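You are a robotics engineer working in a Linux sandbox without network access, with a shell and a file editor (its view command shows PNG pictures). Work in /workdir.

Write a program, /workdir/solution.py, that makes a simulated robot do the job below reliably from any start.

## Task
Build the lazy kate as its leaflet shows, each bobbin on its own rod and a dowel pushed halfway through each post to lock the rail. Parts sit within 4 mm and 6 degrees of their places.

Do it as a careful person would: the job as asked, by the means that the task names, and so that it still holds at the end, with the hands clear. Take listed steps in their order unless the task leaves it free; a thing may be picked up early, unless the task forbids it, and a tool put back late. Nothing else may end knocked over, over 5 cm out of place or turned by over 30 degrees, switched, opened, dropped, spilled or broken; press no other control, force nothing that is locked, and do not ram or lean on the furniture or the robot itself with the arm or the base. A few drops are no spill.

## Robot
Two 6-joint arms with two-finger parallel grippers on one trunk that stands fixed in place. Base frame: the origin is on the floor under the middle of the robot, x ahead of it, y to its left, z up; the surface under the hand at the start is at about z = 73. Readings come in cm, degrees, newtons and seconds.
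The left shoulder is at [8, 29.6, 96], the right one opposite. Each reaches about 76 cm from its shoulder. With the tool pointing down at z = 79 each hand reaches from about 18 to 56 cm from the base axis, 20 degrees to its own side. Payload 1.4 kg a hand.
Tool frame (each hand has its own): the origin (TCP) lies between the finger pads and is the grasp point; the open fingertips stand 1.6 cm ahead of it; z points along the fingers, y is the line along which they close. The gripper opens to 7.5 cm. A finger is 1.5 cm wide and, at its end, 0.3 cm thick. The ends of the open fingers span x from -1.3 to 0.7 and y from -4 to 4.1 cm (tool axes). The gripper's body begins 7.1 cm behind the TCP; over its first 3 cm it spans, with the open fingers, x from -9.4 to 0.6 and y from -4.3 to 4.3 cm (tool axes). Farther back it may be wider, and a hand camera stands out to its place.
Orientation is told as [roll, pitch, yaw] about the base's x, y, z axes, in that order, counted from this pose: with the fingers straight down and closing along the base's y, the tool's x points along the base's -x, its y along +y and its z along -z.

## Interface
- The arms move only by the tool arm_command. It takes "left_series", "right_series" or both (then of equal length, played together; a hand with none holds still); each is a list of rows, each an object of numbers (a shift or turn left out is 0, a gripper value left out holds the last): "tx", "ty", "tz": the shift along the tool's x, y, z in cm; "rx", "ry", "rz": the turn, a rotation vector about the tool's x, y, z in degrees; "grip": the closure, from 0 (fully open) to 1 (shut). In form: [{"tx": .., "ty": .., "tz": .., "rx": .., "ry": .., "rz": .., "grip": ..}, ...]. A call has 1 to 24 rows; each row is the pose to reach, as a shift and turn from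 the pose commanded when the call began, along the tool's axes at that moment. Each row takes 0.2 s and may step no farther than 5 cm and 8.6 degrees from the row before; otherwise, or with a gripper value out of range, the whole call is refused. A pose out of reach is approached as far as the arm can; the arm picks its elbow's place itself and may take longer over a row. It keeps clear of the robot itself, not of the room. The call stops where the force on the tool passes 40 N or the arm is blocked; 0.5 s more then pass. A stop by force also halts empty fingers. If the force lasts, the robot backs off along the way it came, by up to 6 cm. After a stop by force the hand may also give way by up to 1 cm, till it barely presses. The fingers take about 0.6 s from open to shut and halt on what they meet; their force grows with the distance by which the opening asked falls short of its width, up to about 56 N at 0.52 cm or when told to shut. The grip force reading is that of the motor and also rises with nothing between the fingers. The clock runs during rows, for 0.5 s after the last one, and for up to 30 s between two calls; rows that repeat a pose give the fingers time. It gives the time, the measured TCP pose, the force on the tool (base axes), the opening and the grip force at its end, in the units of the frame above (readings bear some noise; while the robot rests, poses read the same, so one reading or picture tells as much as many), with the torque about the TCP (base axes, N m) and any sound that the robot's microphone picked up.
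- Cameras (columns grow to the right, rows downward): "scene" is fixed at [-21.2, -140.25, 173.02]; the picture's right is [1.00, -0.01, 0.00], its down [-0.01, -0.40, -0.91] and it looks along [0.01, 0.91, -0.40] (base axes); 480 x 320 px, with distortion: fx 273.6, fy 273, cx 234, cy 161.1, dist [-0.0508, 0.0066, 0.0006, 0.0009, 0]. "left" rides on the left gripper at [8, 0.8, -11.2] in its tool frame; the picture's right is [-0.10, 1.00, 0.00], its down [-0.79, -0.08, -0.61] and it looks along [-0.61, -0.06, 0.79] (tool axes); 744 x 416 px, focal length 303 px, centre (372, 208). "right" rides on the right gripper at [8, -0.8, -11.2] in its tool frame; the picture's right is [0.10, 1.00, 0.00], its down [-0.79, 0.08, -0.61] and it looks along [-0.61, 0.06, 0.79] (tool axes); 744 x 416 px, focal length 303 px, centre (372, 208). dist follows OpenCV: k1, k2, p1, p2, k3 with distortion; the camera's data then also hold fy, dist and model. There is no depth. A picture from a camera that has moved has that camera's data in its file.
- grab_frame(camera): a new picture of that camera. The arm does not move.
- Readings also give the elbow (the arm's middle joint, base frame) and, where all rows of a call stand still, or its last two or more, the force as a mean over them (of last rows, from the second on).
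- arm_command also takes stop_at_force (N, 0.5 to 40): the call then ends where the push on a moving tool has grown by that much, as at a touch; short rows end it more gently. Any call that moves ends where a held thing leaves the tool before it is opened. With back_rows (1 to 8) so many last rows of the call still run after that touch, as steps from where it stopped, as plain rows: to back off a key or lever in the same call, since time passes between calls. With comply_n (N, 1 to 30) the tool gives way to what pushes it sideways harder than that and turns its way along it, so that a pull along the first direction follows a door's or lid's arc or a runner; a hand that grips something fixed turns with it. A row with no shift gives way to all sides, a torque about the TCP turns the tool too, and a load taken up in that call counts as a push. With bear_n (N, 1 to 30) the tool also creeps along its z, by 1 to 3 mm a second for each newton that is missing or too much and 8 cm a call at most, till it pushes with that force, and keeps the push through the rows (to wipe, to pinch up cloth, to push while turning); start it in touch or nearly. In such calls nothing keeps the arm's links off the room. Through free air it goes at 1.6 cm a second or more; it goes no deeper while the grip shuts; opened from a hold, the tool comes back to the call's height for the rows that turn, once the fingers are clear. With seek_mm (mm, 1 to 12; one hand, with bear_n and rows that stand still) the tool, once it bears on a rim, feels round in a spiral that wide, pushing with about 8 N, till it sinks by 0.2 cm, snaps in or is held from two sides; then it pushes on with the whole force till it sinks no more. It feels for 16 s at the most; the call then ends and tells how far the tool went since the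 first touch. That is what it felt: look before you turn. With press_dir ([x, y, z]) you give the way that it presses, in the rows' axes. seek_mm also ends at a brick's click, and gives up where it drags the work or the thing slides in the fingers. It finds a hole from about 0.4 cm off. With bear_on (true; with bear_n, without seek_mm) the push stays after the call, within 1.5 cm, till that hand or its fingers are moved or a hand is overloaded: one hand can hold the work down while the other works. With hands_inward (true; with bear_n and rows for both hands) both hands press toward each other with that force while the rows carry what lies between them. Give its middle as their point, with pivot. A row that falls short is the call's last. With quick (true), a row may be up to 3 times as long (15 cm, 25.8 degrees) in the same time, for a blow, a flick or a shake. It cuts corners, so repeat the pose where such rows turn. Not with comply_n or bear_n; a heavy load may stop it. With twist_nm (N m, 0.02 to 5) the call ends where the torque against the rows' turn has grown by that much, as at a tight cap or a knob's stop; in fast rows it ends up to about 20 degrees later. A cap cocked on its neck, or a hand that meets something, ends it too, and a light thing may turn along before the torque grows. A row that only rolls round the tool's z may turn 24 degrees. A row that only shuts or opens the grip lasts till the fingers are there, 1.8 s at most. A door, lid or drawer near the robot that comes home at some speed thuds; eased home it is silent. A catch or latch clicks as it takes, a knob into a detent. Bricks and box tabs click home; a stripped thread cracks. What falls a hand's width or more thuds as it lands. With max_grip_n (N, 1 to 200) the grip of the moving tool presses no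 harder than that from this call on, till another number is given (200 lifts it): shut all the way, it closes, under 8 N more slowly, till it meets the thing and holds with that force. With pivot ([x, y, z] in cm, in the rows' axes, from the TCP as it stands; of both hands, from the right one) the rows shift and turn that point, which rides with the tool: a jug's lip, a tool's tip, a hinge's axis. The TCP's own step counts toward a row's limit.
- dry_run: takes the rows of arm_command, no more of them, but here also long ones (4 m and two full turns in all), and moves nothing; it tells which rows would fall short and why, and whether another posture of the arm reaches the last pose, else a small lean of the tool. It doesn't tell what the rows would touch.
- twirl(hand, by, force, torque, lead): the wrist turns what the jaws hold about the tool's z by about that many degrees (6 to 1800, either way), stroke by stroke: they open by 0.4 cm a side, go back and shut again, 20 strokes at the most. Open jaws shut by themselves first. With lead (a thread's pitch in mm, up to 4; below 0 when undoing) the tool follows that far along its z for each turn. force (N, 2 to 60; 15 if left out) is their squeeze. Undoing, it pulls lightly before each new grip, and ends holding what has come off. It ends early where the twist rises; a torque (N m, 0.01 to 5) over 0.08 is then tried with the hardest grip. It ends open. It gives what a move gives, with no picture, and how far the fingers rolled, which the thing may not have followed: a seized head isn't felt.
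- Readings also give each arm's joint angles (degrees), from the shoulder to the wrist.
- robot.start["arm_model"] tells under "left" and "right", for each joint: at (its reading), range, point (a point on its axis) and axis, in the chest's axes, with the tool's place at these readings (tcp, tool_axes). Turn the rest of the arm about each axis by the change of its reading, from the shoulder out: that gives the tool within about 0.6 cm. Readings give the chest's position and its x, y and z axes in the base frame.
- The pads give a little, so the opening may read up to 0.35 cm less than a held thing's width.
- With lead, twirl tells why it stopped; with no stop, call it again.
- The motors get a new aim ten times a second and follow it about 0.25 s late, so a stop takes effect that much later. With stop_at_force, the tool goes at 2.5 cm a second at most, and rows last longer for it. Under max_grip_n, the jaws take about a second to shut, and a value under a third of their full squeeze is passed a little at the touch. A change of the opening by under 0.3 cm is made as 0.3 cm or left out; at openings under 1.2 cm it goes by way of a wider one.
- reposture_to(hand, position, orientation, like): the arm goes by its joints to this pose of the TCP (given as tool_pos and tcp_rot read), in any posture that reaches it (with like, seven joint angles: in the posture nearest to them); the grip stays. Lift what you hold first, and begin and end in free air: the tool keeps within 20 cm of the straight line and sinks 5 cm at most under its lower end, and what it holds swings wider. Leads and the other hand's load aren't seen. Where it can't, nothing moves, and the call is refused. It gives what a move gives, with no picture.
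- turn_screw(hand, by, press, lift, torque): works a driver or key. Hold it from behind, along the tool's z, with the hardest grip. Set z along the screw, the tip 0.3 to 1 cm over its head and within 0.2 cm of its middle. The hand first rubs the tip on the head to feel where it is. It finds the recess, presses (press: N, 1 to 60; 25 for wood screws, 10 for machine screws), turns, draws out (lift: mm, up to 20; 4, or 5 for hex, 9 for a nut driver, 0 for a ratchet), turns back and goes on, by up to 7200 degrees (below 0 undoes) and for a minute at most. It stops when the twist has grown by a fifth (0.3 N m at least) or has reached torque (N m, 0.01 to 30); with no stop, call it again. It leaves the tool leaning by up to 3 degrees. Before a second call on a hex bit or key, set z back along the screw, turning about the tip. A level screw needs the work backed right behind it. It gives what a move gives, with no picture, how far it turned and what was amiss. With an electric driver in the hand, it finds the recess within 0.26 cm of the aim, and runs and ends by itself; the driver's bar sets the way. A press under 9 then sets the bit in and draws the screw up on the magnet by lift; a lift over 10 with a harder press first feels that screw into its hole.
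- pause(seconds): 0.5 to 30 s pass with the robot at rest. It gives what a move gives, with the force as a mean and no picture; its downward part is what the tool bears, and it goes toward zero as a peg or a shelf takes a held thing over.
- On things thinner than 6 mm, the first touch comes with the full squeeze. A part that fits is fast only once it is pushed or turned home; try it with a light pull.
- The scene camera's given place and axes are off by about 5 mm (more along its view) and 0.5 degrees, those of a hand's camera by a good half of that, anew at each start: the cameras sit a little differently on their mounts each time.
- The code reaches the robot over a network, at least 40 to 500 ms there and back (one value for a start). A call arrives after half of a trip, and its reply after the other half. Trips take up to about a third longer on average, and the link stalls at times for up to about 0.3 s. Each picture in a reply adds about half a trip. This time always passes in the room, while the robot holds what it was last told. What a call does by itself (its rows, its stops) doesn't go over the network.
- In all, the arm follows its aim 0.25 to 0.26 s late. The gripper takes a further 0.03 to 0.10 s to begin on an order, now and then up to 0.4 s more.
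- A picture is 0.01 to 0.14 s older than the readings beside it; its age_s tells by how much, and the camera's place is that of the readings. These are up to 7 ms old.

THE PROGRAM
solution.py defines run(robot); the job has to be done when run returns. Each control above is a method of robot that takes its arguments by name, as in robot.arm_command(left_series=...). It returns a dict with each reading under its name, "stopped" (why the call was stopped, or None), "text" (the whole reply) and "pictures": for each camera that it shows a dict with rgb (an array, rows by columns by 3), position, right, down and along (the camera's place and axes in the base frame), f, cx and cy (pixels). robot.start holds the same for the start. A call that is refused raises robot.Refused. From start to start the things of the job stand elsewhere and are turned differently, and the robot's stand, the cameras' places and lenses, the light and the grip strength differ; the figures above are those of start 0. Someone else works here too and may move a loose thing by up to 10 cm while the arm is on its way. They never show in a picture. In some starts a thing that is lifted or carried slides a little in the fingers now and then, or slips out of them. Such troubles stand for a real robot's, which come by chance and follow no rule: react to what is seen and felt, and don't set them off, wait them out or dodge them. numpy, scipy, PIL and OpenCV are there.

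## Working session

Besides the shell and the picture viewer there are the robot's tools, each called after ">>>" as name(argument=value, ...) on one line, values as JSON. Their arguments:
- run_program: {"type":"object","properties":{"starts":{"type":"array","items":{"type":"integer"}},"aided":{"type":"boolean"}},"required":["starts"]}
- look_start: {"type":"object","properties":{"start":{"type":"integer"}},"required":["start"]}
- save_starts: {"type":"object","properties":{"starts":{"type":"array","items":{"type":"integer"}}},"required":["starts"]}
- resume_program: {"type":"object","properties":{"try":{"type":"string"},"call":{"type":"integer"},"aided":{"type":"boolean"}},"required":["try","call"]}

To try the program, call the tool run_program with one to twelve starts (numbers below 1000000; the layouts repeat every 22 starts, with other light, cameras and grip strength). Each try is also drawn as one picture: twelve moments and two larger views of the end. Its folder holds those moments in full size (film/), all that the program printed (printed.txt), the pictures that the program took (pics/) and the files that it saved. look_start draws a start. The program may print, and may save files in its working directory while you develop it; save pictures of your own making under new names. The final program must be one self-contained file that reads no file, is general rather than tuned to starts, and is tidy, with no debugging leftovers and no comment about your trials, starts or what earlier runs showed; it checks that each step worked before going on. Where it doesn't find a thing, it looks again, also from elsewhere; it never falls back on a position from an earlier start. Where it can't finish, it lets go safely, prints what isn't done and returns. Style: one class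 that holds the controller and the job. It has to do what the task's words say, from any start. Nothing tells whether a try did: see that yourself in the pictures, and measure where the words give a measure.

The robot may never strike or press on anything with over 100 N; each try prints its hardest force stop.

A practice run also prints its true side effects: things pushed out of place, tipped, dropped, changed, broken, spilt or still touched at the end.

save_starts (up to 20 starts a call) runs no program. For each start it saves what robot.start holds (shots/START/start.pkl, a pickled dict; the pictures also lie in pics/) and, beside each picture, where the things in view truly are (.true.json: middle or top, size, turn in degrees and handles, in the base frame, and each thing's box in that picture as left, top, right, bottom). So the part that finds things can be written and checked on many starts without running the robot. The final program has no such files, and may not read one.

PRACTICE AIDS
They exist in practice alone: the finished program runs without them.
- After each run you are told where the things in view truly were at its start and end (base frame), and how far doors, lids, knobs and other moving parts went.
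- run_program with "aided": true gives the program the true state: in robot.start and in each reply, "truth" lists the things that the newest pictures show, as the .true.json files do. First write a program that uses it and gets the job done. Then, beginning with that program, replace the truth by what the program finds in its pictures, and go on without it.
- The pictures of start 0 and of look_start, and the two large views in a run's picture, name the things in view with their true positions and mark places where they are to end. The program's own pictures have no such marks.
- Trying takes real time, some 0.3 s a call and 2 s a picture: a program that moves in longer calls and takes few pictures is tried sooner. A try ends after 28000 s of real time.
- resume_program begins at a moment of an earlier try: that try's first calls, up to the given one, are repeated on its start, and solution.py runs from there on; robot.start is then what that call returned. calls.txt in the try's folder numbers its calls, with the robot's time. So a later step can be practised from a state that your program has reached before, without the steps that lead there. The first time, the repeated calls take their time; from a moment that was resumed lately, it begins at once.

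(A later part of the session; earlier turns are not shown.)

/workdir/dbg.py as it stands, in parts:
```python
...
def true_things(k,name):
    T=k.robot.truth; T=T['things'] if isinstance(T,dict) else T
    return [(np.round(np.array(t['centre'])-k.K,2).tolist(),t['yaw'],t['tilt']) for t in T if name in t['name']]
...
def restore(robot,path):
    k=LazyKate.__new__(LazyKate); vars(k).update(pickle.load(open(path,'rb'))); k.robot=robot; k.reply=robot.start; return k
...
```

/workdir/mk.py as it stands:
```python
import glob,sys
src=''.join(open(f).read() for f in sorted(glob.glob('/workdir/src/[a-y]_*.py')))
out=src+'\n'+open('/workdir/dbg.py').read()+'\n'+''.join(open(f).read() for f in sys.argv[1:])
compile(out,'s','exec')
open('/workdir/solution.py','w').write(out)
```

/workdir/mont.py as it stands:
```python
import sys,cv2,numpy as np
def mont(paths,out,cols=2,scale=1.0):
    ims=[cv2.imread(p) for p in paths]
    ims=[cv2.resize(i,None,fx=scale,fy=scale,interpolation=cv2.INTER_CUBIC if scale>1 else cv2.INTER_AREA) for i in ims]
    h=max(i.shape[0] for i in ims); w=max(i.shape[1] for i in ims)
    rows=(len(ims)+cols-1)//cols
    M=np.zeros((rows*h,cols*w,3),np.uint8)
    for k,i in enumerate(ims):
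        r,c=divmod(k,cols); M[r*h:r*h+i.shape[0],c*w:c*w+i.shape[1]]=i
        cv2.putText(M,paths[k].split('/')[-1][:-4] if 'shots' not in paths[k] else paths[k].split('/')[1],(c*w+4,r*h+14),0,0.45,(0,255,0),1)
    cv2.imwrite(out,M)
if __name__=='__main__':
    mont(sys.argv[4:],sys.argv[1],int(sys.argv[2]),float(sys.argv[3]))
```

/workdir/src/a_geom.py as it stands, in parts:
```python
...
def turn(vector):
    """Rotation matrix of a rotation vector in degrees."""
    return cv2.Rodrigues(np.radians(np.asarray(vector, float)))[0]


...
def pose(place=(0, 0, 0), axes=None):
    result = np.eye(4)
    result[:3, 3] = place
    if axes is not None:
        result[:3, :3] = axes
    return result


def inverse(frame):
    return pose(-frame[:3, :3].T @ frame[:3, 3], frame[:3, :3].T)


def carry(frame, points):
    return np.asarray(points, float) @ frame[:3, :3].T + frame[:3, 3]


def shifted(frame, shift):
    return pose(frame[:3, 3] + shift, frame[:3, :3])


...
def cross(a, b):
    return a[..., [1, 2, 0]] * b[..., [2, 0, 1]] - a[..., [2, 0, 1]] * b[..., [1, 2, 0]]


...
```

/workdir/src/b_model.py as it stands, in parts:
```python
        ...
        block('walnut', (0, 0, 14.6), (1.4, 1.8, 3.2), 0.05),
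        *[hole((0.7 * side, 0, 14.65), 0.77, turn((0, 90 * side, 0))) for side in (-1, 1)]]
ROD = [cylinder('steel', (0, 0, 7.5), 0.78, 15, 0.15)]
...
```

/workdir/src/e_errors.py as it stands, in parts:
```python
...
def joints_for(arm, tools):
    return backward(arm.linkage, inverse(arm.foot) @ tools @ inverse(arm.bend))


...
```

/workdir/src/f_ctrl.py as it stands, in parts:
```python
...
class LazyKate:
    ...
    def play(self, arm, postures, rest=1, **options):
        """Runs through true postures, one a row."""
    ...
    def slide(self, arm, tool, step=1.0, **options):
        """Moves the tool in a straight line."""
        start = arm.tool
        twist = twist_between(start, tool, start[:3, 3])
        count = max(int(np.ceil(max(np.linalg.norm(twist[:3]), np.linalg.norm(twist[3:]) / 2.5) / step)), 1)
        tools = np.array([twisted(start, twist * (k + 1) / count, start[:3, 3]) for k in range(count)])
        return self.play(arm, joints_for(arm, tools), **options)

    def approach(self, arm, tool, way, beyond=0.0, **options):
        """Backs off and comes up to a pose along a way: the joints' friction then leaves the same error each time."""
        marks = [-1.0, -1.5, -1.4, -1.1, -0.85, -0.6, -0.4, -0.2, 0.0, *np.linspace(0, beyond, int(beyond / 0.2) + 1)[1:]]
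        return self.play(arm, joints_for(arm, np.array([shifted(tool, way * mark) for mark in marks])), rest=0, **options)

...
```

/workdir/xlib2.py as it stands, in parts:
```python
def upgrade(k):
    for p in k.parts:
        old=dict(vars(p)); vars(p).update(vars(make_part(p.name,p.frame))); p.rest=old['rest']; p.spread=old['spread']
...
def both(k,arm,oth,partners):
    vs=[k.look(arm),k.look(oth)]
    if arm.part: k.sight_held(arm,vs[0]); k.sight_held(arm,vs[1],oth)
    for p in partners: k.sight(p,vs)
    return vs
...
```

```bash
cd /workdir && cut -c1-250 runs/016_start0/notes.txt | grep -v "anchor\|sight rail" | sed 's/last=.*tool=/tool=/'
```

```text
[1] t=638.9 left n=1 {'max_grip_n': 200} tool=[ 1.26  0.66 15.37] F=[-4.5, 0.6, -0.2] gap=3.72 stop=None 
[2] t=641.4 left n=9  tool=[ 1.09  3.57 20.23] F=[-1.4, -0.4, -1.7] gap=3.72 stop=None 
[4] sight post 0.69 43 [ 0.06 -0.03 -0.01  0.25  0.52  0.7 ]
[4] sight post 1.0 10 [ 0.01  0.01 -0.   -0.05  0.04 -0.  ]
[4] plan 8.786151333486137 right grip [0.87 0.   3.83] toolz [ 0.25 -0.   -0.97] -> [ 0.26  0.25 -0.93] cpu 0.03852088000000009
[5] t=646.0 left n=15  tool=[-18.47  25.99  28.53] F=[2.2, 0.2, 1.1] gap=3.72 stop=None 
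[6] t=646.9 right n=1 {'max_grip_n': 200} tool=[  1.37 -17.18  24.17] F=[-0.7, 0.4, 1.0] gap=7.5 stop=None 
[7] t=651.2 right n=18  tool=[-14.47 -23.86   8.45] F=[2.5, 0.6, -0.3] gap=7.5 stop=None 
[8] sight dowel 0.62 46 [-0.01  0.03 -0.01  0.    0.29  0.06]
[9] t=652.6 right n=1 {'max_grip_n': 200} tool=[-14.41 -23.91   8.45] F=[-0.4, 0.1, -1.3] gap=2.51 stop=None 
[10] t=654.3 right n=5  tool=[-13.9  -23.8    5.56] F=[-0.4, 0.0, 1.9] gap=2.51 stop=None 
[11] sight dowel 0.76 64 [-0.08  0.02 -0.01  0.    0.14  0.12]
[12] t=656.7 right n=7  tool=[-13.3  -23.97   2.45] F=[0.1, -0.8, 2.6] gap=2.51 stop=None 
[13] t=657.8 right n=1 {'max_grip_n': 200} tool=[-13.26 -23.97   2.38] F=[-2.5, -0.9, 1.6] gap=0.57 stop=None 
[13] hold [-0.03 -0.02 -0.08 -0.1  -0.14  0.15]
[14] t=659.9 right n=7  tool=[-13.35 -24.07   5.27] F=[1.9, 0.7, -2.5] gap=0.57 stop=None 
[15] held right own dowel 0.93 25 [ 0.1  -0.02 -0.05 -0.09  0.3   0.18]
[16] t=663.2 left n=11  tool=[-5.26  1.55 28.49] F=[-3.9, 2.8, -1.8] gap=3.72 stop=None 
[17] t=665.7 right n=9  tool=[ -6.52 -13.23  16.2 ] F=[-2.6, -2.7, -0.3] gap=0.57 stop=None 
[18] t=668.1 right n=9  tool=[ -5.48 -12.77  15.9 ] F=[-3.7, -2.0, 0.2] gap=0.57 stop=None 
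[20] held right own dowel 0.89 24 [ 0.01  0.04  0.03  0.13 -0.05 -0.23]
[20] held right witness dowel 0.92 33 [ 0.06 -0.01 -0.06 -0.05 -0.49 -0.59]
[20] sight post 0.8 89 [ 0.02 -0.01 -0.   -0.07 -0.23  0.49]
[20] ERR tip [-0.04  0.16 -0.07  0.03 -0.21 -1.06] mid [ -4.74 -12.59  15.17] [([-4.7, -12.6, 15.2], -91.0, 10), ([-12.5, -30.0, 1.5], -90.0, 0)] shift [-0. -0. -0.]
[21] t=671.5 right n=9  tool=[ -4.53 -12.91  15.99] F=[-3.9, -1.2, -0.5] gap=0.57 stop=None 
[23] held right own dowel 0.96 26 [-0.01  0.02  0.03  0.09  0.02  0.18]
[23] held right witness dowel 0.85 29 [ 0.   -0.02 -0.02 -0.06 -0.14 -0.46]
[23] sight post 0.8 93 [ 0.03 -0.01 -0.   -0.03 -0.21  0.45]
[23] ERR tip [ 0.05  0.09 -0.01 -0.08 -0.11 -0.1 ] mid [ -3.79 -12.72  15.23] [([-3.8, -12.8, 15.2], -90.0, 10), ([-12.5, -30.0, 1.5], -90.0, 0)] shift [ 0.   -0.01 -0.  ]
[24] t=674.7 right n=9  tool=[ -4.6  -13.03  16.05] F=[-5.5, -2.7, -0.9] gap=0.57 stop=None 
[26] held right own dowel 0.93 25 [0.   0.01 0.01 0.03 0.06 0.18]
[26] held right witness dowel 0.89 31 [-0.   -0.03 -0.02 -0.06  0.07 -0.37]
[26] sight post 0.78 91 [ 0.03 -0.01 -0.01 -0.08 -0.25  0.44]
[26] ERR tip [-0.01 -0.05  0.05 -0.11 -0.1  -0.1 ] mid [ -3.87 -12.84  15.29] [([-3.8, -12.9, 15.3], -90.0, 10), ([-12.5, -30.0, 1.5], -90.0, 0)] shift [-0.   -0.   -0.01]
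[27] t=677.9 right n=9  tool=[ -3.68 -12.95  16.  ] F=[-3.4, -2.5, 0.0] gap=0.57 stop=None 
[29] held right own dowel 0.93 25 [-0.01  0.01  0.01  0.04 -0.03  0.17]
[29] held right witness dowel 0.82 27 [-0.01 -0.   -0.02 -0.02  0.09 -0.14]
[29] sight post 0.84 93 [ 0.02 -0.01 -0.   -0.02 -0.27  0.41]
[29] ERR near [ 0.04  0.07 -0.02  0.2   0.27  0.23] mid [ -2.97 -12.75  15.25] [([-2.9, -12.8, 15.2], -90.0, 10), ([-12.5, -30.0, 1.5], -90.0, 0)]
[30] t=681.6 right n=11 {'stop_at_force': 12} tool=[ -2.95 -12.95  15.95] F=[-3.5, -1.8, -0.4] gap=0.57 stop=None 
[32] held right own dowel 0.92 22 [ 0.02 -0.01  0.   -0.03  0.13 -0.18]
[32] held right witness dowel 0.92 24 [ 0.01 -0.01  0.   -0.02 -0.14 -0.2 ]
[32] sight post 0.77 85 [ 0.22 -0.03  0.01  0.1   1.36  0.17]
[32] ERR in [-0.11  0.06 -0.05  0.1  -0.03  0.13] mid [ -2.21 -12.74  15.19] [([-2.2, -12.8, 15.2], -90.0, 10), ([-12.5, -30.0, 1.5], -90.0, 0)]
[32] [([1.2, 12.8, 8.8], -90.0, 0), ([1.4, -12.9, 8.8], -90.0, 2)] [([0.0, -0.1, 1.2], -90.0, 0)]
[33] t=684.4 right n=6 {'stop_at_force': 12} tool=[ -2.3  -13.02  16.09] F=[-6.8, -1.6, 1.6] gap=0.57 stop=None 
[35] held right own dowel 0.96 22 [ 0.01 -0.    0.   -0.02  0.08 -0.15]
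[35] held right witness dowel 0.83 19 [ 0.   -0.01 -0.   -0.02 -0.14 -0.18]
[35] sight post 0.78 85 [ 0.48 -0.02  0.01  0.01  3.32  0.13]
[35] ERR down [-0.89  0.05  0.02  0.12  1.8   0.48] mid [ -1.69 -12.77  15.34] [([-1.7, -12.8, 15.4], -90.0, 10), ([-12.5, -30.0, 1.5], -90.0, 0)]
[35] [([1.2, 12.8, 8.8], -90.0, 0), ([1.7, -12.9, 8.9], -90.0, 4)] [([0.0, -0.1, 1.2], -90.0, 0)]
[36] t=686.3 right n=1 {'max_grip_n': 200} tool=[ -1.91 -12.9   16.06] F=[-4.5, -1.6, 0.1] gap=1.78 stop=None 
[37] t=688.2 right n=6  tool=[ -3.7  -13.13  15.8 ] F=[5.6, 2.3, 1.2] gap=1.78 stop=None 
[39] sight dowel 0.06 7 [-0.01 -0.02 -0.07 -0.08  1.13 -2.16]
[39] sight post 0.78 107 [ 0.03 -0.02 -0.01 -0.07 -0.24  0.38]
[39] ERR free [-0.89  0.05  0.02  0.12  1.8   0.48] mid [ -1.69 -12.77  15.34] [([-3.3, -12.9, 2.7], -88.0, 135), ([-12.5, -30.0, 1.5], -90.0, 0)]
[40] t=690.5 right n=1 {'max_grip_n': 200} tool=[ -3.69 -13.26  15.72] F=[3.9, 0.8, -0.2] gap=0.0 stop=None 
[41] t=693.4 right n=11 {'stop_at_force': 12} tool=[ -0.83 -12.99  16.07] F=[-4.8, -2.2, -1.3] gap=0.0 stop=None 
[43] held right own dowel 0.2 1 [ 0.05 -0.01  0.04  0.    0.06  0.02]
[43] held right witness dowel 0.04 1 [-0.01  0.02 -0.07 -0.    0.51  0.2 ]
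[43] sight post 0.8 86 [ 0.32 -0.02  0.    0.06  2.18  0.65]
[43] ERR home [-0.01  0.29  0.45  0.25  1.11  0.09] mid [  1.19 -12.51  15.76] [([-3.3, -12.9, 2.7], -88.0, 135), ([-12.5, -30.0, 1.5], -90.0, 0)]
[43] [([1.2, 12.8, 8.8], -90.0, 0), ([1.6, -12.9, 8.8], -90.0, 2)] [([0.0, -0.1, 1.2], -90.0, 0)]
[44] t=695.3 right n=1 {'max_grip_n': 200} tool=[ -0.84 -12.95  16.15] F=[-2.8, -1.6, 0.5] gap=0.79 stop=None 
[45] t=697.8 right n=9  tool=[ -2.16 -14.49  21.27] F=[0.3, 0.2, -2.0] gap=0.79 stop=None 
[47] sight dowel 0.11 9 [ 0.29  0.25  0.32  0.01  1.5  -1.07]
[47] sight post 0.77 95 [ 0.06 -0.02  0.01  0.   -0.06  0.42]
[47] ERR end [-0.01  0.29  0.45  0.25  1.11  0.09] mid [  1.19 -12.51  15.76] [([-3.3, -12.9, 2.7], -88.0, 135), ([-12.5, -30.0, 1.5], -90.0, 0)]
Traceback (most recent call last):
  File "solution.py", line 1194, in run
    try: main(rec)
         ~~~~^^^^^
  File "solution.py", line 1245, in main
    arm,oth,goal=hover(k,part,pose((ROW_X+1.2,y,15.25),turn((0,-90,0))),3*Z,X,1.9+.8,[],O,'dowel',[post,k.rail],shift)
                 ~~~~~^^^^^^^^^^^^^^^^^^^^^^^^^^^^^^^^^^^^^^^^^^^^^^^^^^^^^^^^^^^^^^^^^^^^^^^^^^^^^^^^^^^^^^^^^^^^^^^^
  File "solution.py", line 1210, in hover
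    plan=k.plan_grip(part,part.frame,goal,lift,-way*(travel+2)); score,arm,grip,end=plan.score,plan.arm,plan.grip,plan.goal@plan.grip
                                                                                    ^^^^^^^^^^
AttributeError: 'NoneType' object has no attribute 'score'
```

```bash
cd /workdir && ls runs/016_start0/pics/*.png | tail -20 | xargs -n1 basename | tr '\n' ' '; F=$(ls runs/016_start0/pics/*.png | tail -12 | head -6); python mont.py v/m.png 2 1.25 $F
```

```text
479_right.png 483_right.png 487_right.png 488_left.png 490_right.png 491_left.png 494_right.png 495_left.png 497_right.png 498_left.png 500_right.png 501_left.png 503_right.png 504_left.png 507_right.png 508_left.png 511_right.png 512_left.png 515_right.png 516_left.png 
```

View /workdir/v/m.png

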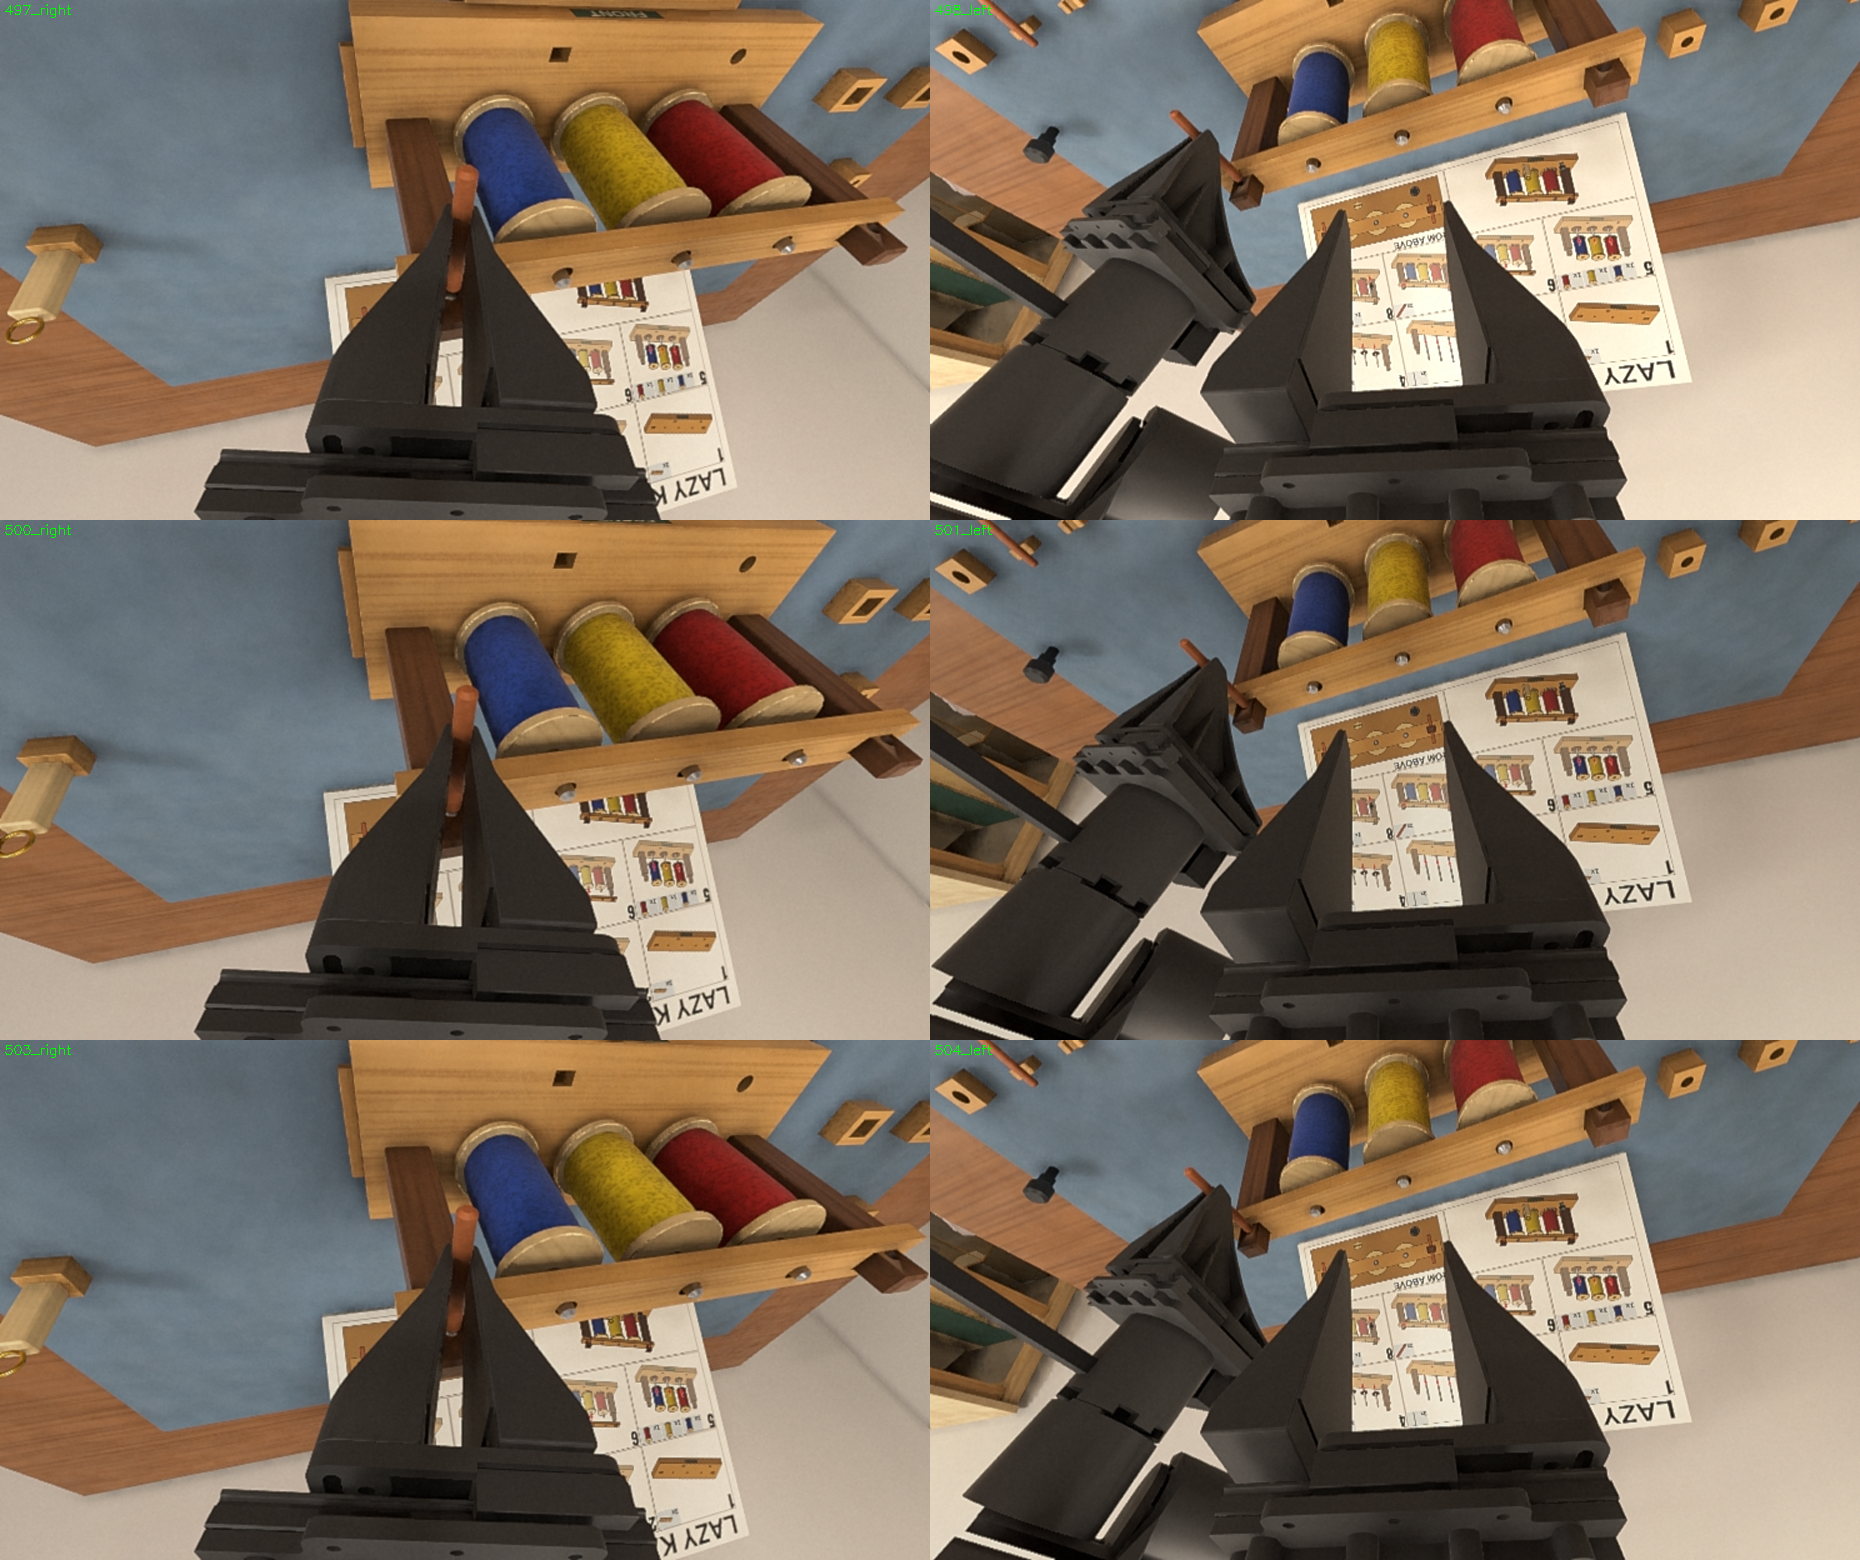

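```bash
cd /workdir && cat > crop.py <<'EOF'
import sys,cv2,numpy as np,os
# crop.py out cols scale gamma file:x0,y0,x1,y1 ...
out,cols,sc,g=sys.argv[1],int(sys.argv[2]),float(sys.argv[3]),float(sys.argv[4]); ims=[]
for a in sys.argv[5:]:
    f,b=a.split(':'); x0,y0,x1,y1=map(int,b.split(','))
    im=cv2.resize(cv2.imread(f)[y0:y1,x0:x1],None,fx=sc,fy=sc,interpolation=cv2.INTER_CUBIC); im=(255*(im/255)**g).astype(np.uint8)
    cv2.putText(im,os.path.basename(f)[:-4],(4,14),0,.5,(0,255,255),1); ims.append(im)
h=max(i.shape[0] for i in ims); w=max(i.shape[1] for i in ims); ims=[np.pad(i,((0,h-i.shape[0]),(0,w-i.shape[1]),(0,0))) for i in ims]
while len(ims)%cols: ims.append(ims[0]*0)
cv2.imwrite(out,np.vstack([np.hstack(ims[k:k+cols]) for k in range(0,len(ims),cols)]))
EOF
P=runs/016_start0/pics; python crop.py v/a.png 4 6 .6 $(for n in 494 497 500 503; do echo $P/${n}_right.png:335,200,395,275; done) $(for n in 495 498 501 504; do echo $P/${n}_left.png:220,110,280,185; done)
```

```text
(no output)
```

View /workdir/v/a.png

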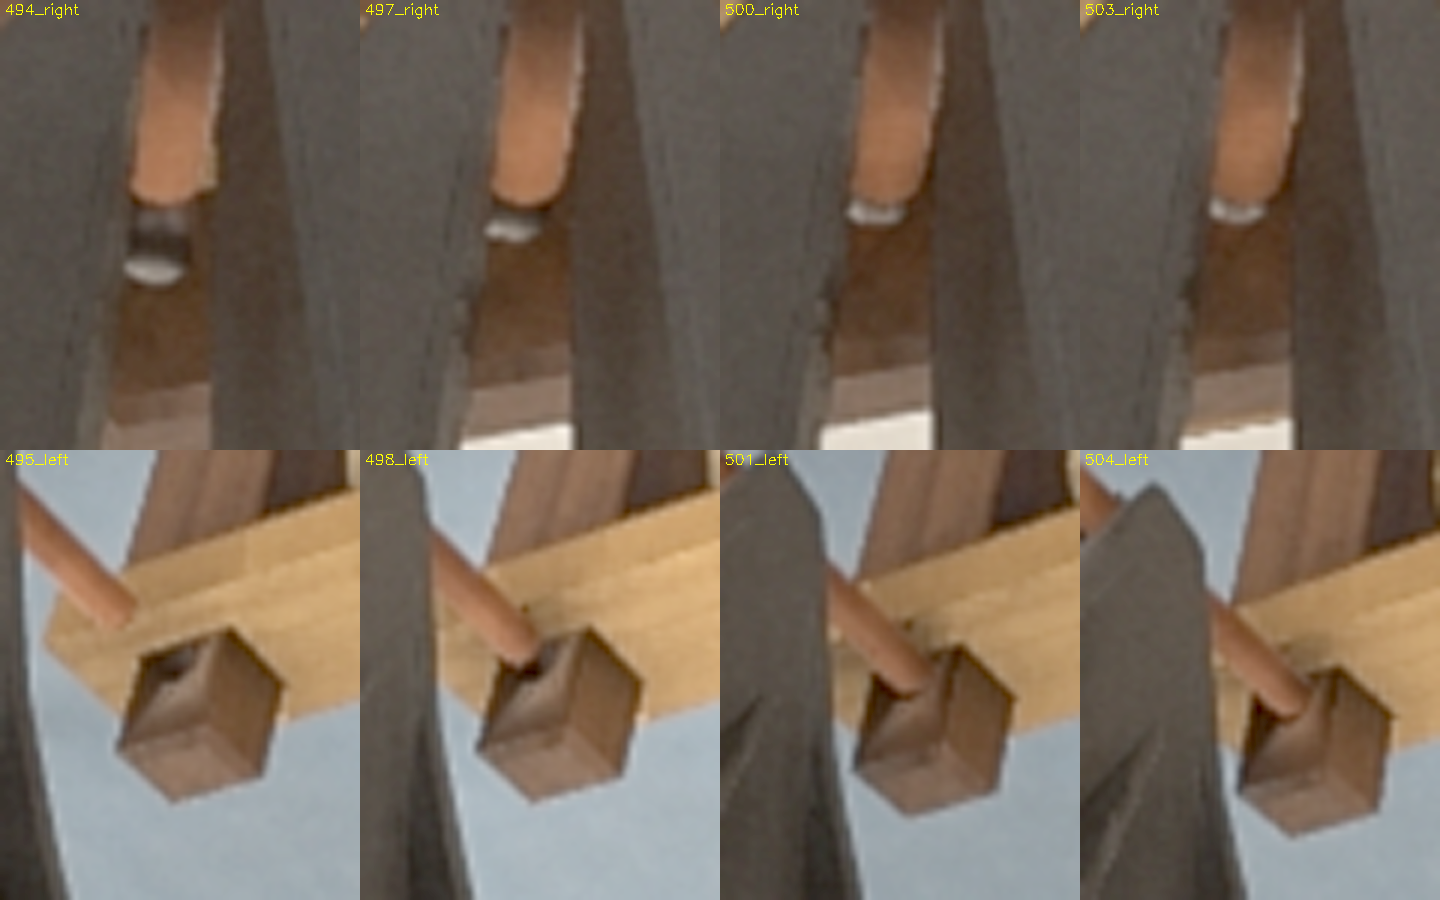

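```bash
cd /workdir && sed -i 's/hole((0.7 \* side, 0, 14.65), 0.77/hole((0.7 * side, 0, 14.7), 0.78/' src/b_model.py && cat > x7.py <<'EOF'
def main(robot):
    k=restore(robot,'/workdir/runs/016_start0/ck_dowel_26.pkl'); upgrade(k)
    O=np.zeros(3); arm,oth=k.right,k.left
    part=arm.part; post=sorted(k.posts,key=lambda p:p.frame[1,3])[0]
    R0=part.frame[:3,:3]; R0=turn(np.degrees(cross(R0[:,2],-X)))@R0
    for dy,dz in ((0,.05),(0,.15),(0,0),(.1,.05),(-.1,.05),(0,.25),(0,-.1),(.2,.05),(-.2,.05)):
        for rep in range(2):
            h=carry(post.frame,(-.7,0,14.7)); goal=pose(h+(0,dy,dz),R0)
            k.approach(arm,shifted(goal,-.3*X)@inverse(arm.hold),X); both(k,arm,oth,[post])
        k.note('RES near',dy,dz,part.frame[:3,3]-carry(post.frame,(-.7,0,14.7)))
        k.approach(arm,shifted(goal,-.3*X)@inverse(arm.hold),X,1.2,stop_at_force=12); both(k,arm,oth,[post])
        k.note('RES   in',part.frame[:3,3]-carry(post.frame,(-.7,0,14.7)),'hole moved',carry(post.frame,(-.7,0,14.7))-h,true_things(k,'dowel')[0],true_things(k,'post')[-1],k.reply['right_wrist_force'])
        k.slide(arm,shifted(arm.tool,-1.5*X),.4); both(k,arm,oth,[post])
EOF
python mk.py xlib2.py x7.py
```

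```text
(no output)
```

>>> resume_program(try="016_start0", call=441, aided=true)

```text
start 0: the program ran to its end; ended at 796 s after 108 calls; force stops 0; side effects: kate dowel is still touched; picture: runs/017_start0/film.png
truly, at the start (base frame, cm): steel bobbin rod middle [56.5, 45.0, 81.4], turned -90.0 degrees; leather brake washer middle [36.5, 46.0, 74.9], turned -90.0 degrees; red plying bobbin middle [66.3, -20.8, 78.9], turned -77.0 degrees; steel bobbin rod middle [56.5, 38.5, 81.4], turned -90.0 degrees; leather brake washer middle [36.5, 38.5, 74.9], turned -90.0 degrees; yellow plying bobbin middle [59.4, -11.7, 78.9], turned 57.0 degrees; steel bobbin rod middle [56.5, 32.0, 81.4], turned -90.0 degrees; leather brake washer middle [36.5, 31.0, 74.9], turned -90.0 degrees; blue plying bobbin middle [50.0, -17.8, 78.9], turned 162.0 degrees; end post middle [46.5, 43.0, 82.3], turned -90.0 degrees; locking dowel middle [34.0, -16.0, 75.4], turned -90.0 degrees; end post middle [46.5, 34.0, 82.3], turned -90.0 degrees; locking dowel middle [34.0, -22.0, 75.4], turned -90.0 degrees; top rail middle [32.5, 8.0, 75.3], turned -90.0 degrees; wooden yarn guide middle [56.5, -29.0, 78.3], turned -90.0 degrees; black tension peg middle [44.3, -31.5, 76.2], turned 7.0 degrees
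truly, at the end (base frame, cm): steel bobbin rod middle [47.7, 14.9, 81.9], turned -99.0 degrees; red plying bobbin middle [47.7, 15.0, 81.8], turned -32.0 degrees; steel bobbin rod middle [47.7, 8.0, 81.9], turned -135.0 degrees; yellow plying bobbin middle [47.8, 8.0, 81.8], turned 117.0 degrees; steel bobbin rod middle [47.7, 0.9, 81.9], turned -121.0 degrees; blue plying bobbin middle [47.7, 0.9, 81.8], turned -139.0 degrees; end post middle [47.7, 20.7, 82.7], turned -90.0 degrees; locking dowel middle [43.6, -5.1, 89.1], turned -89.0 degrees; end post middle [47.5, -4.9, 82.7], turned -90.0 degrees; locking dowel middle [34.0, -22.0, 75.4], turned -90.0 degrees; top rail middle [47.5, 7.9, 88.1], turned -91.0 degrees; wooden yarn guide middle [56.5, -29.0, 78.3], turned -90.0 degrees; black tension peg middle [44.3, -31.5, 76.2], turned 7.0 degrees; lazy kate base middle [46.5, 7.9, 75.1], turned -90.0 degrees; blue work board middle [55.5, 8.0, 74.9], turned -90.0 degrees; lazy kate leaflet middle [74.6, 8.0, 87.2], turned -90.0 degrees
calls 108 real 119 cpu 12
```

```bash
cd /workdir && grep "RES\|Error" runs/017_start0/notes.txt | cut -c1-250
```

```text
[6] RES near 0 0.05 [-0.27 -0.01 -0.03]
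[9] RES   in [0.76 0.   0.01] hole moved [ 0.11 -0.01  0.01] ([-1.8, -12.9, 15.3], -90.0, 10) ([1.3, -12.9, 8.8], -90.0, 0) [-5.0, -1.0, -1.7]
[18] RES near 0 0.15 [-0.4   0.13  0.24]
[21] RES   in [ 0.2  -0.05  0.04] hole moved [ 0.6  -0.03  0.05] ([-1.9, -13.0, 15.4], -90.0, 10) ([1.6, -12.9, 8.8], -90.0, 2) [-3.7, -1.0, -1.4]
[30] RES near 0 0 [-0.38  0.06  0.1 ]
[33] RES   in [ 0.14 -0.07 -0.1 ] hole moved [ 0.6  -0.01  0.05] ([-2.0, -13.0, 15.3], -90.0, 10) ([1.6, -12.9, 8.8], -90.0, 2) [-4.6, -1.7, -0.3]
[42] RES near 0.1 0.05 [-0.38  0.12 -0.04]
[45] RES   in [0.92 0.04 0.02] hole moved [ 0.07 -0.01  0.01] ([-1.7, -12.9, 15.3], -90.0, 10) ([1.3, -12.9, 8.8], -90.0, 0) [-4.7, -1.6, -2.3]
[54] RES near -0.1 0.05 [-0.41 -0.01  0.03]
[57] RES   in [ 0.87 -0.06  0.03] hole moved [ 0.02 -0.01  0.01] ([-1.8, -13.0, 15.3], -90.0, 10) ([1.3, -12.9, 8.8], -90.0, 0) [-4.4, -1.4, -1.3]
[66] RES near 0 0.25 [-0.35  0.05  0.28]
[69] RES   in [ 0.13 -0.11  0.12] hole moved [ 0.61 -0.05  0.05] ([-2.0, -13.0, 15.5], -90.0, 10) ([1.6, -12.9, 8.8], -90.0, 2) [-3.9, -1.1, -0.7]
[78] RES near 0 -0.1 [-0.3   0.08 -0.1 ]
[81] RES   in [-0.59 -0.04 -0.17] hole moved [0.72 0.06 0.04] ([-2.5, -12.9, 15.3], -90.0, 11) ([1.7, -12.9, 8.9], -90.0, 3) [-4.9, -1.2, 3.5]
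[90] RES near 0.2 0.05 [-0.26  0.17  0.04]
[93] RES   in [ 0.15  0.06 -0.02] hole moved [0.54 0.05 0.04] ([-1.9, -12.8, 15.3], -90.0, 11) ([1.6, -12.9, 8.8], -90.0, 2) [0.0, 0.5, 0.3]
[102] RES near -0.2 0.05 [-0.39 -0.19  0.09]
[105] RES   in [ 0.69 -0.06  0.02] hole moved [ 0.14 -0.03  0.02] ([-1.9, -13.0, 15.3], -89.0, 11) ([1.3, -12.9, 8.8], -90.0, 0) [-5.7, -2.8, -1.8]
```

```bash
cd /workdir && cat > x7.py <<'EOF'
def main(robot):
    k=restore(robot,'/workdir/runs/016_start0/ck_dowel_26.pkl'); upgrade(k)
    O=np.zeros(3); arm,oth=k.right,k.left
    part=arm.part; post=sorted(k.posts,key=lambda p:p.frame[1,3])[0]
    R0=part.frame[:3,:3]; R0=turn(np.degrees(cross(R0[:,2],-X)))@R0
    both(k,arm,oth,[post])
    for dy,dz in ((0,.15),(.15,.1),(-.15,.15),(0,.25),(0,-.1),(.2,-.05),(-.2,-.05),(.2,.2),(-.3,0),(.3,0)):
        h=carry(post.frame,(-.7,0,14.7)); goal=pose(h+(0,dy,dz),R0)
        k.approach(arm,shifted(goal,-.3*X)@inverse(arm.hold),X); both(k,arm,oth,[post])
        k.note('RES near',dy,dz,part.frame[:3,3]-carry(post.frame,(-.7,0,14.7)))
        T=goal@inverse(arm.hold)
        marks=[(m,0,0) for m in (-1.3,-1.8,-1.5,-1.1,-.7,-.4,-.2,0,.2,.35)]
        n=32
        for i in range(n):
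            r=.1+.17*min(i/16,1) if i<n-3 else .1*(n-1-i); a=i*2*np.pi/8
            marks.append((.4+.4*i/n,r*np.cos(a),r*np.sin(a)))
        marks+=[(.9,0,0),(1,0,0)]
        k.play(arm,joints_for(arm,np.array([shifted(T,m) for m in marks])),rest=0,stop_at_force=12); both(k,arm,oth,[post])
        k.note('RES   in',part.frame[:3,3]-carry(post.frame,(-.7,0,14.7)),'hole moved',carry(post.frame,(-.7,0,14.7))-h,true_things(k,'dowel')[0],true_things(k,'post')[-1],k.reply['right_wrist_force'],k.reply['stopped'])
        k.slide(arm,shifted(arm.tool,-1.5*X),.4); both(k,arm,oth,[post])
EOF
python mk.py xlib2.py x7.py
```

```text
(no output)
```

>>> resume_program(try="016_start0", call=441, aided=true)

```text
start 0: the program ran to its end; ended at 844 s after 102 calls; force stops 0; side effects: kate dowel is still touched; picture: runs/018_start0/film.png
truly, at the start (base frame, cm): steel bobbin rod middle [56.5, 45.0, 81.4], turned -90.0 degrees; leather brake washer middle [36.5, 46.0, 74.9], turned -90.0 degrees; red plying bobbin middle [66.3, -20.8, 78.9], turned -77.0 degrees; steel bobbin rod middle [56.5, 38.5, 81.4], turned -90.0 degrees; leather brake washer middle [36.5, 38.5, 74.9], turned -90.0 degrees; yellow plying bobbin middle [59.4, -11.7, 78.9], turned 57.0 degrees; steel bobbin rod middle [56.5, 32.0, 81.4], turned -90.0 degrees; leather brake washer middle [36.5, 31.0, 74.9], turned -90.0 degrees; blue plying bobbin middle [50.0, -17.8, 78.9], turned 162.0 degrees; end post middle [46.5, 43.0, 82.3], turned -90.0 degrees; locking dowel middle [34.0, -16.0, 75.4], turned -90.0 degrees; end post middle [46.5, 34.0, 82.3], turned -90.0 degrees; locking dowel middle [34.0, -22.0, 75.4], turned -90.0 degrees; top rail middle [32.5, 8.0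, 75.3], turned -90.0 degrees; wooden yarn guide middle [56.5, -29.0, 78.3], turned -90.0 degrees; black tension peg middle [44.3, -31.5, 76.2], turned 7.0 degrees
truly, at the end (base frame, cm): steel bobbin rod middle [47.7, 14.9, 81.9], turned -98.0 degrees; red plying bobbin middle [47.7, 15.0, 81.8], turned -32.0 degrees; steel bobbin rod middle [47.7, 7.9, 81.9], turned -135.0 degrees; yellow plying bobbin middle [47.8, 8.0, 81.8], turned 117.0 degrees; steel bobbin rod middle [47.7, 0.9, 81.9], turned -121.0 degrees; blue plying bobbin middle [47.8, 0.9, 81.8], turned -139.0 degrees; end post middle [47.7, 20.8, 82.7], turned -90.0 degrees; locking dowel middle [43.3, -4.7, 89.0], turned -89.0 degrees; end post middle [47.7, -4.8, 82.7], turned -90.0 degrees; locking dowel middle [34.0, -22.0, 75.4], turned -90.0 degrees; top rail middle [47.6, 7.9, 88.1], turned -90.0 degrees; wooden yarn guide middle [56.5, -29.0, 78.3], turned -90.0 degrees; black tension peg middle [44.3, -31.5, 76.2], turned 7.0 degrees; lazy kate base middle [46.5, 7.9, 75.1], turned -90.0 degrees; blue work board middle [55.5, 8.0, 74.9], turned -90.0 degrees; lazy kate leaflet middle [74.6, 8.0, 87.2], turned -90.0 degrees
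calls 102 real 173 cpu 10
```

```bash
cd /workdir && grep "RES\|Error" runs/018_start0/notes.txt | cut -c1-250
```

```text
[5] RES near 0 0.15 [-0.3   0.04  0.09]
[9] RES   in [0.7  0.01 0.03] hole moved [0.08 0.02 0.02] ([-1.9, -12.9, 15.4], -89.0, 10) ([1.3, -12.9, 8.8], -89.0, 0) [-4.2, -2.3, -2.2] None
[15] RES near 0.15 0.1 [-0.31  0.41  0.29]
[19] RES   in [0.62 0.   0.04] hole moved [ 0.19 -0.05  0.02] ([-1.9, -12.9, 15.3], -90.0, 9) ([1.3, -12.8, 8.8], -88.0, 1) [-3.8, -2.3, -1.6] None
[25] RES near -0.15 0.15 [-0.19  0.08  0.39]
[29] RES   in [ 0.05 -0.35  0.06] hole moved [0.62 0.05 0.05] ([-2.0, -13.2, 15.4], -90.0, 10) ([1.6, -12.8, 8.8], -90.0, 3) [-4.5, -2.7, -0.3] None
[35] RES near 0 0.25 [-0.36  0.37  0.59]
[39] RES   in [ 0.67 -0.02  0.07] hole moved [ 0.23 -0.05  0.03] ([-1.8, -12.9, 15.4], -90.0, 10) ([1.4, -12.9, 8.9], -89.0, 1) [-4.4, -1.4, -1.7] None
[45] RES near 0 -0.1 [-0.18  0.24  0.16]
[49] RES   in [ 0.75  0.04 -0.09] hole moved [0.08 0.02 0.01] ([-1.9, -12.8, 15.2], -90.0, 11) ([1.3, -12.8, 8.8], -90.0, 0) [-4.6, -2.0, 0.2] None
[55] RES near 0.2 -0.05 [-1.55  0.26 -0.14]
[59] RES   in [ 0.13  0.06 -0.11] hole moved [0.86 0.01 0.05] ([-2.2, -12.8, 15.2], -90.0, 11) ([1.4, -12.8, 8.8], -90.0, 1) [-3.3, -1.2, -0.5] None
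[65] RES near -0.2 -0.05 [-0.79  0.    0.03]
[69] RES   in [ 0.65 -0.   -0.06] hole moved [ 0.31 -0.05  0.02] ([-2.0, -12.9, 15.2], -89.0, 13) ([1.3, -12.9, 8.8], -90.0, 0) [-5.2, -1.8, -1.2] None
[75] RES near 0.2 0.2 [-0.57  0.27  0.3 ]
[79] RES   in [0.84 0.05 0.03] hole moved [0.07 0.04 0.01] ([-1.7, -12.8, 15.3], -90.0, 13) ([1.3, -12.8, 8.8], -90.0, 0) [-3.9, -1.9, -1.1] None
[85] RES near -0.3 0 [-0.19 -0.09  0.19]
[89] RES   in [ 0.04 -0.42 -0.11] hole moved [0.59 0.03 0.05] ([-2.0, -13.2, 15.3], -90.0, 13) ([1.6, -12.8, 8.8], -90.0, 3) [-6.4, -2.9, 0.7] None
[95] RES near 0.3 0 [-0.76  0.51  0.24]
[99] RES   in [ 0.09  0.13 -0.06] hole moved [0.78 0.08 0.05] ([-2.1, -12.6, 15.3], -90.0, 13) ([1.5, -12.8, 8.8], -90.0, 2) [-4.6, -1.7, -0.2] None
```

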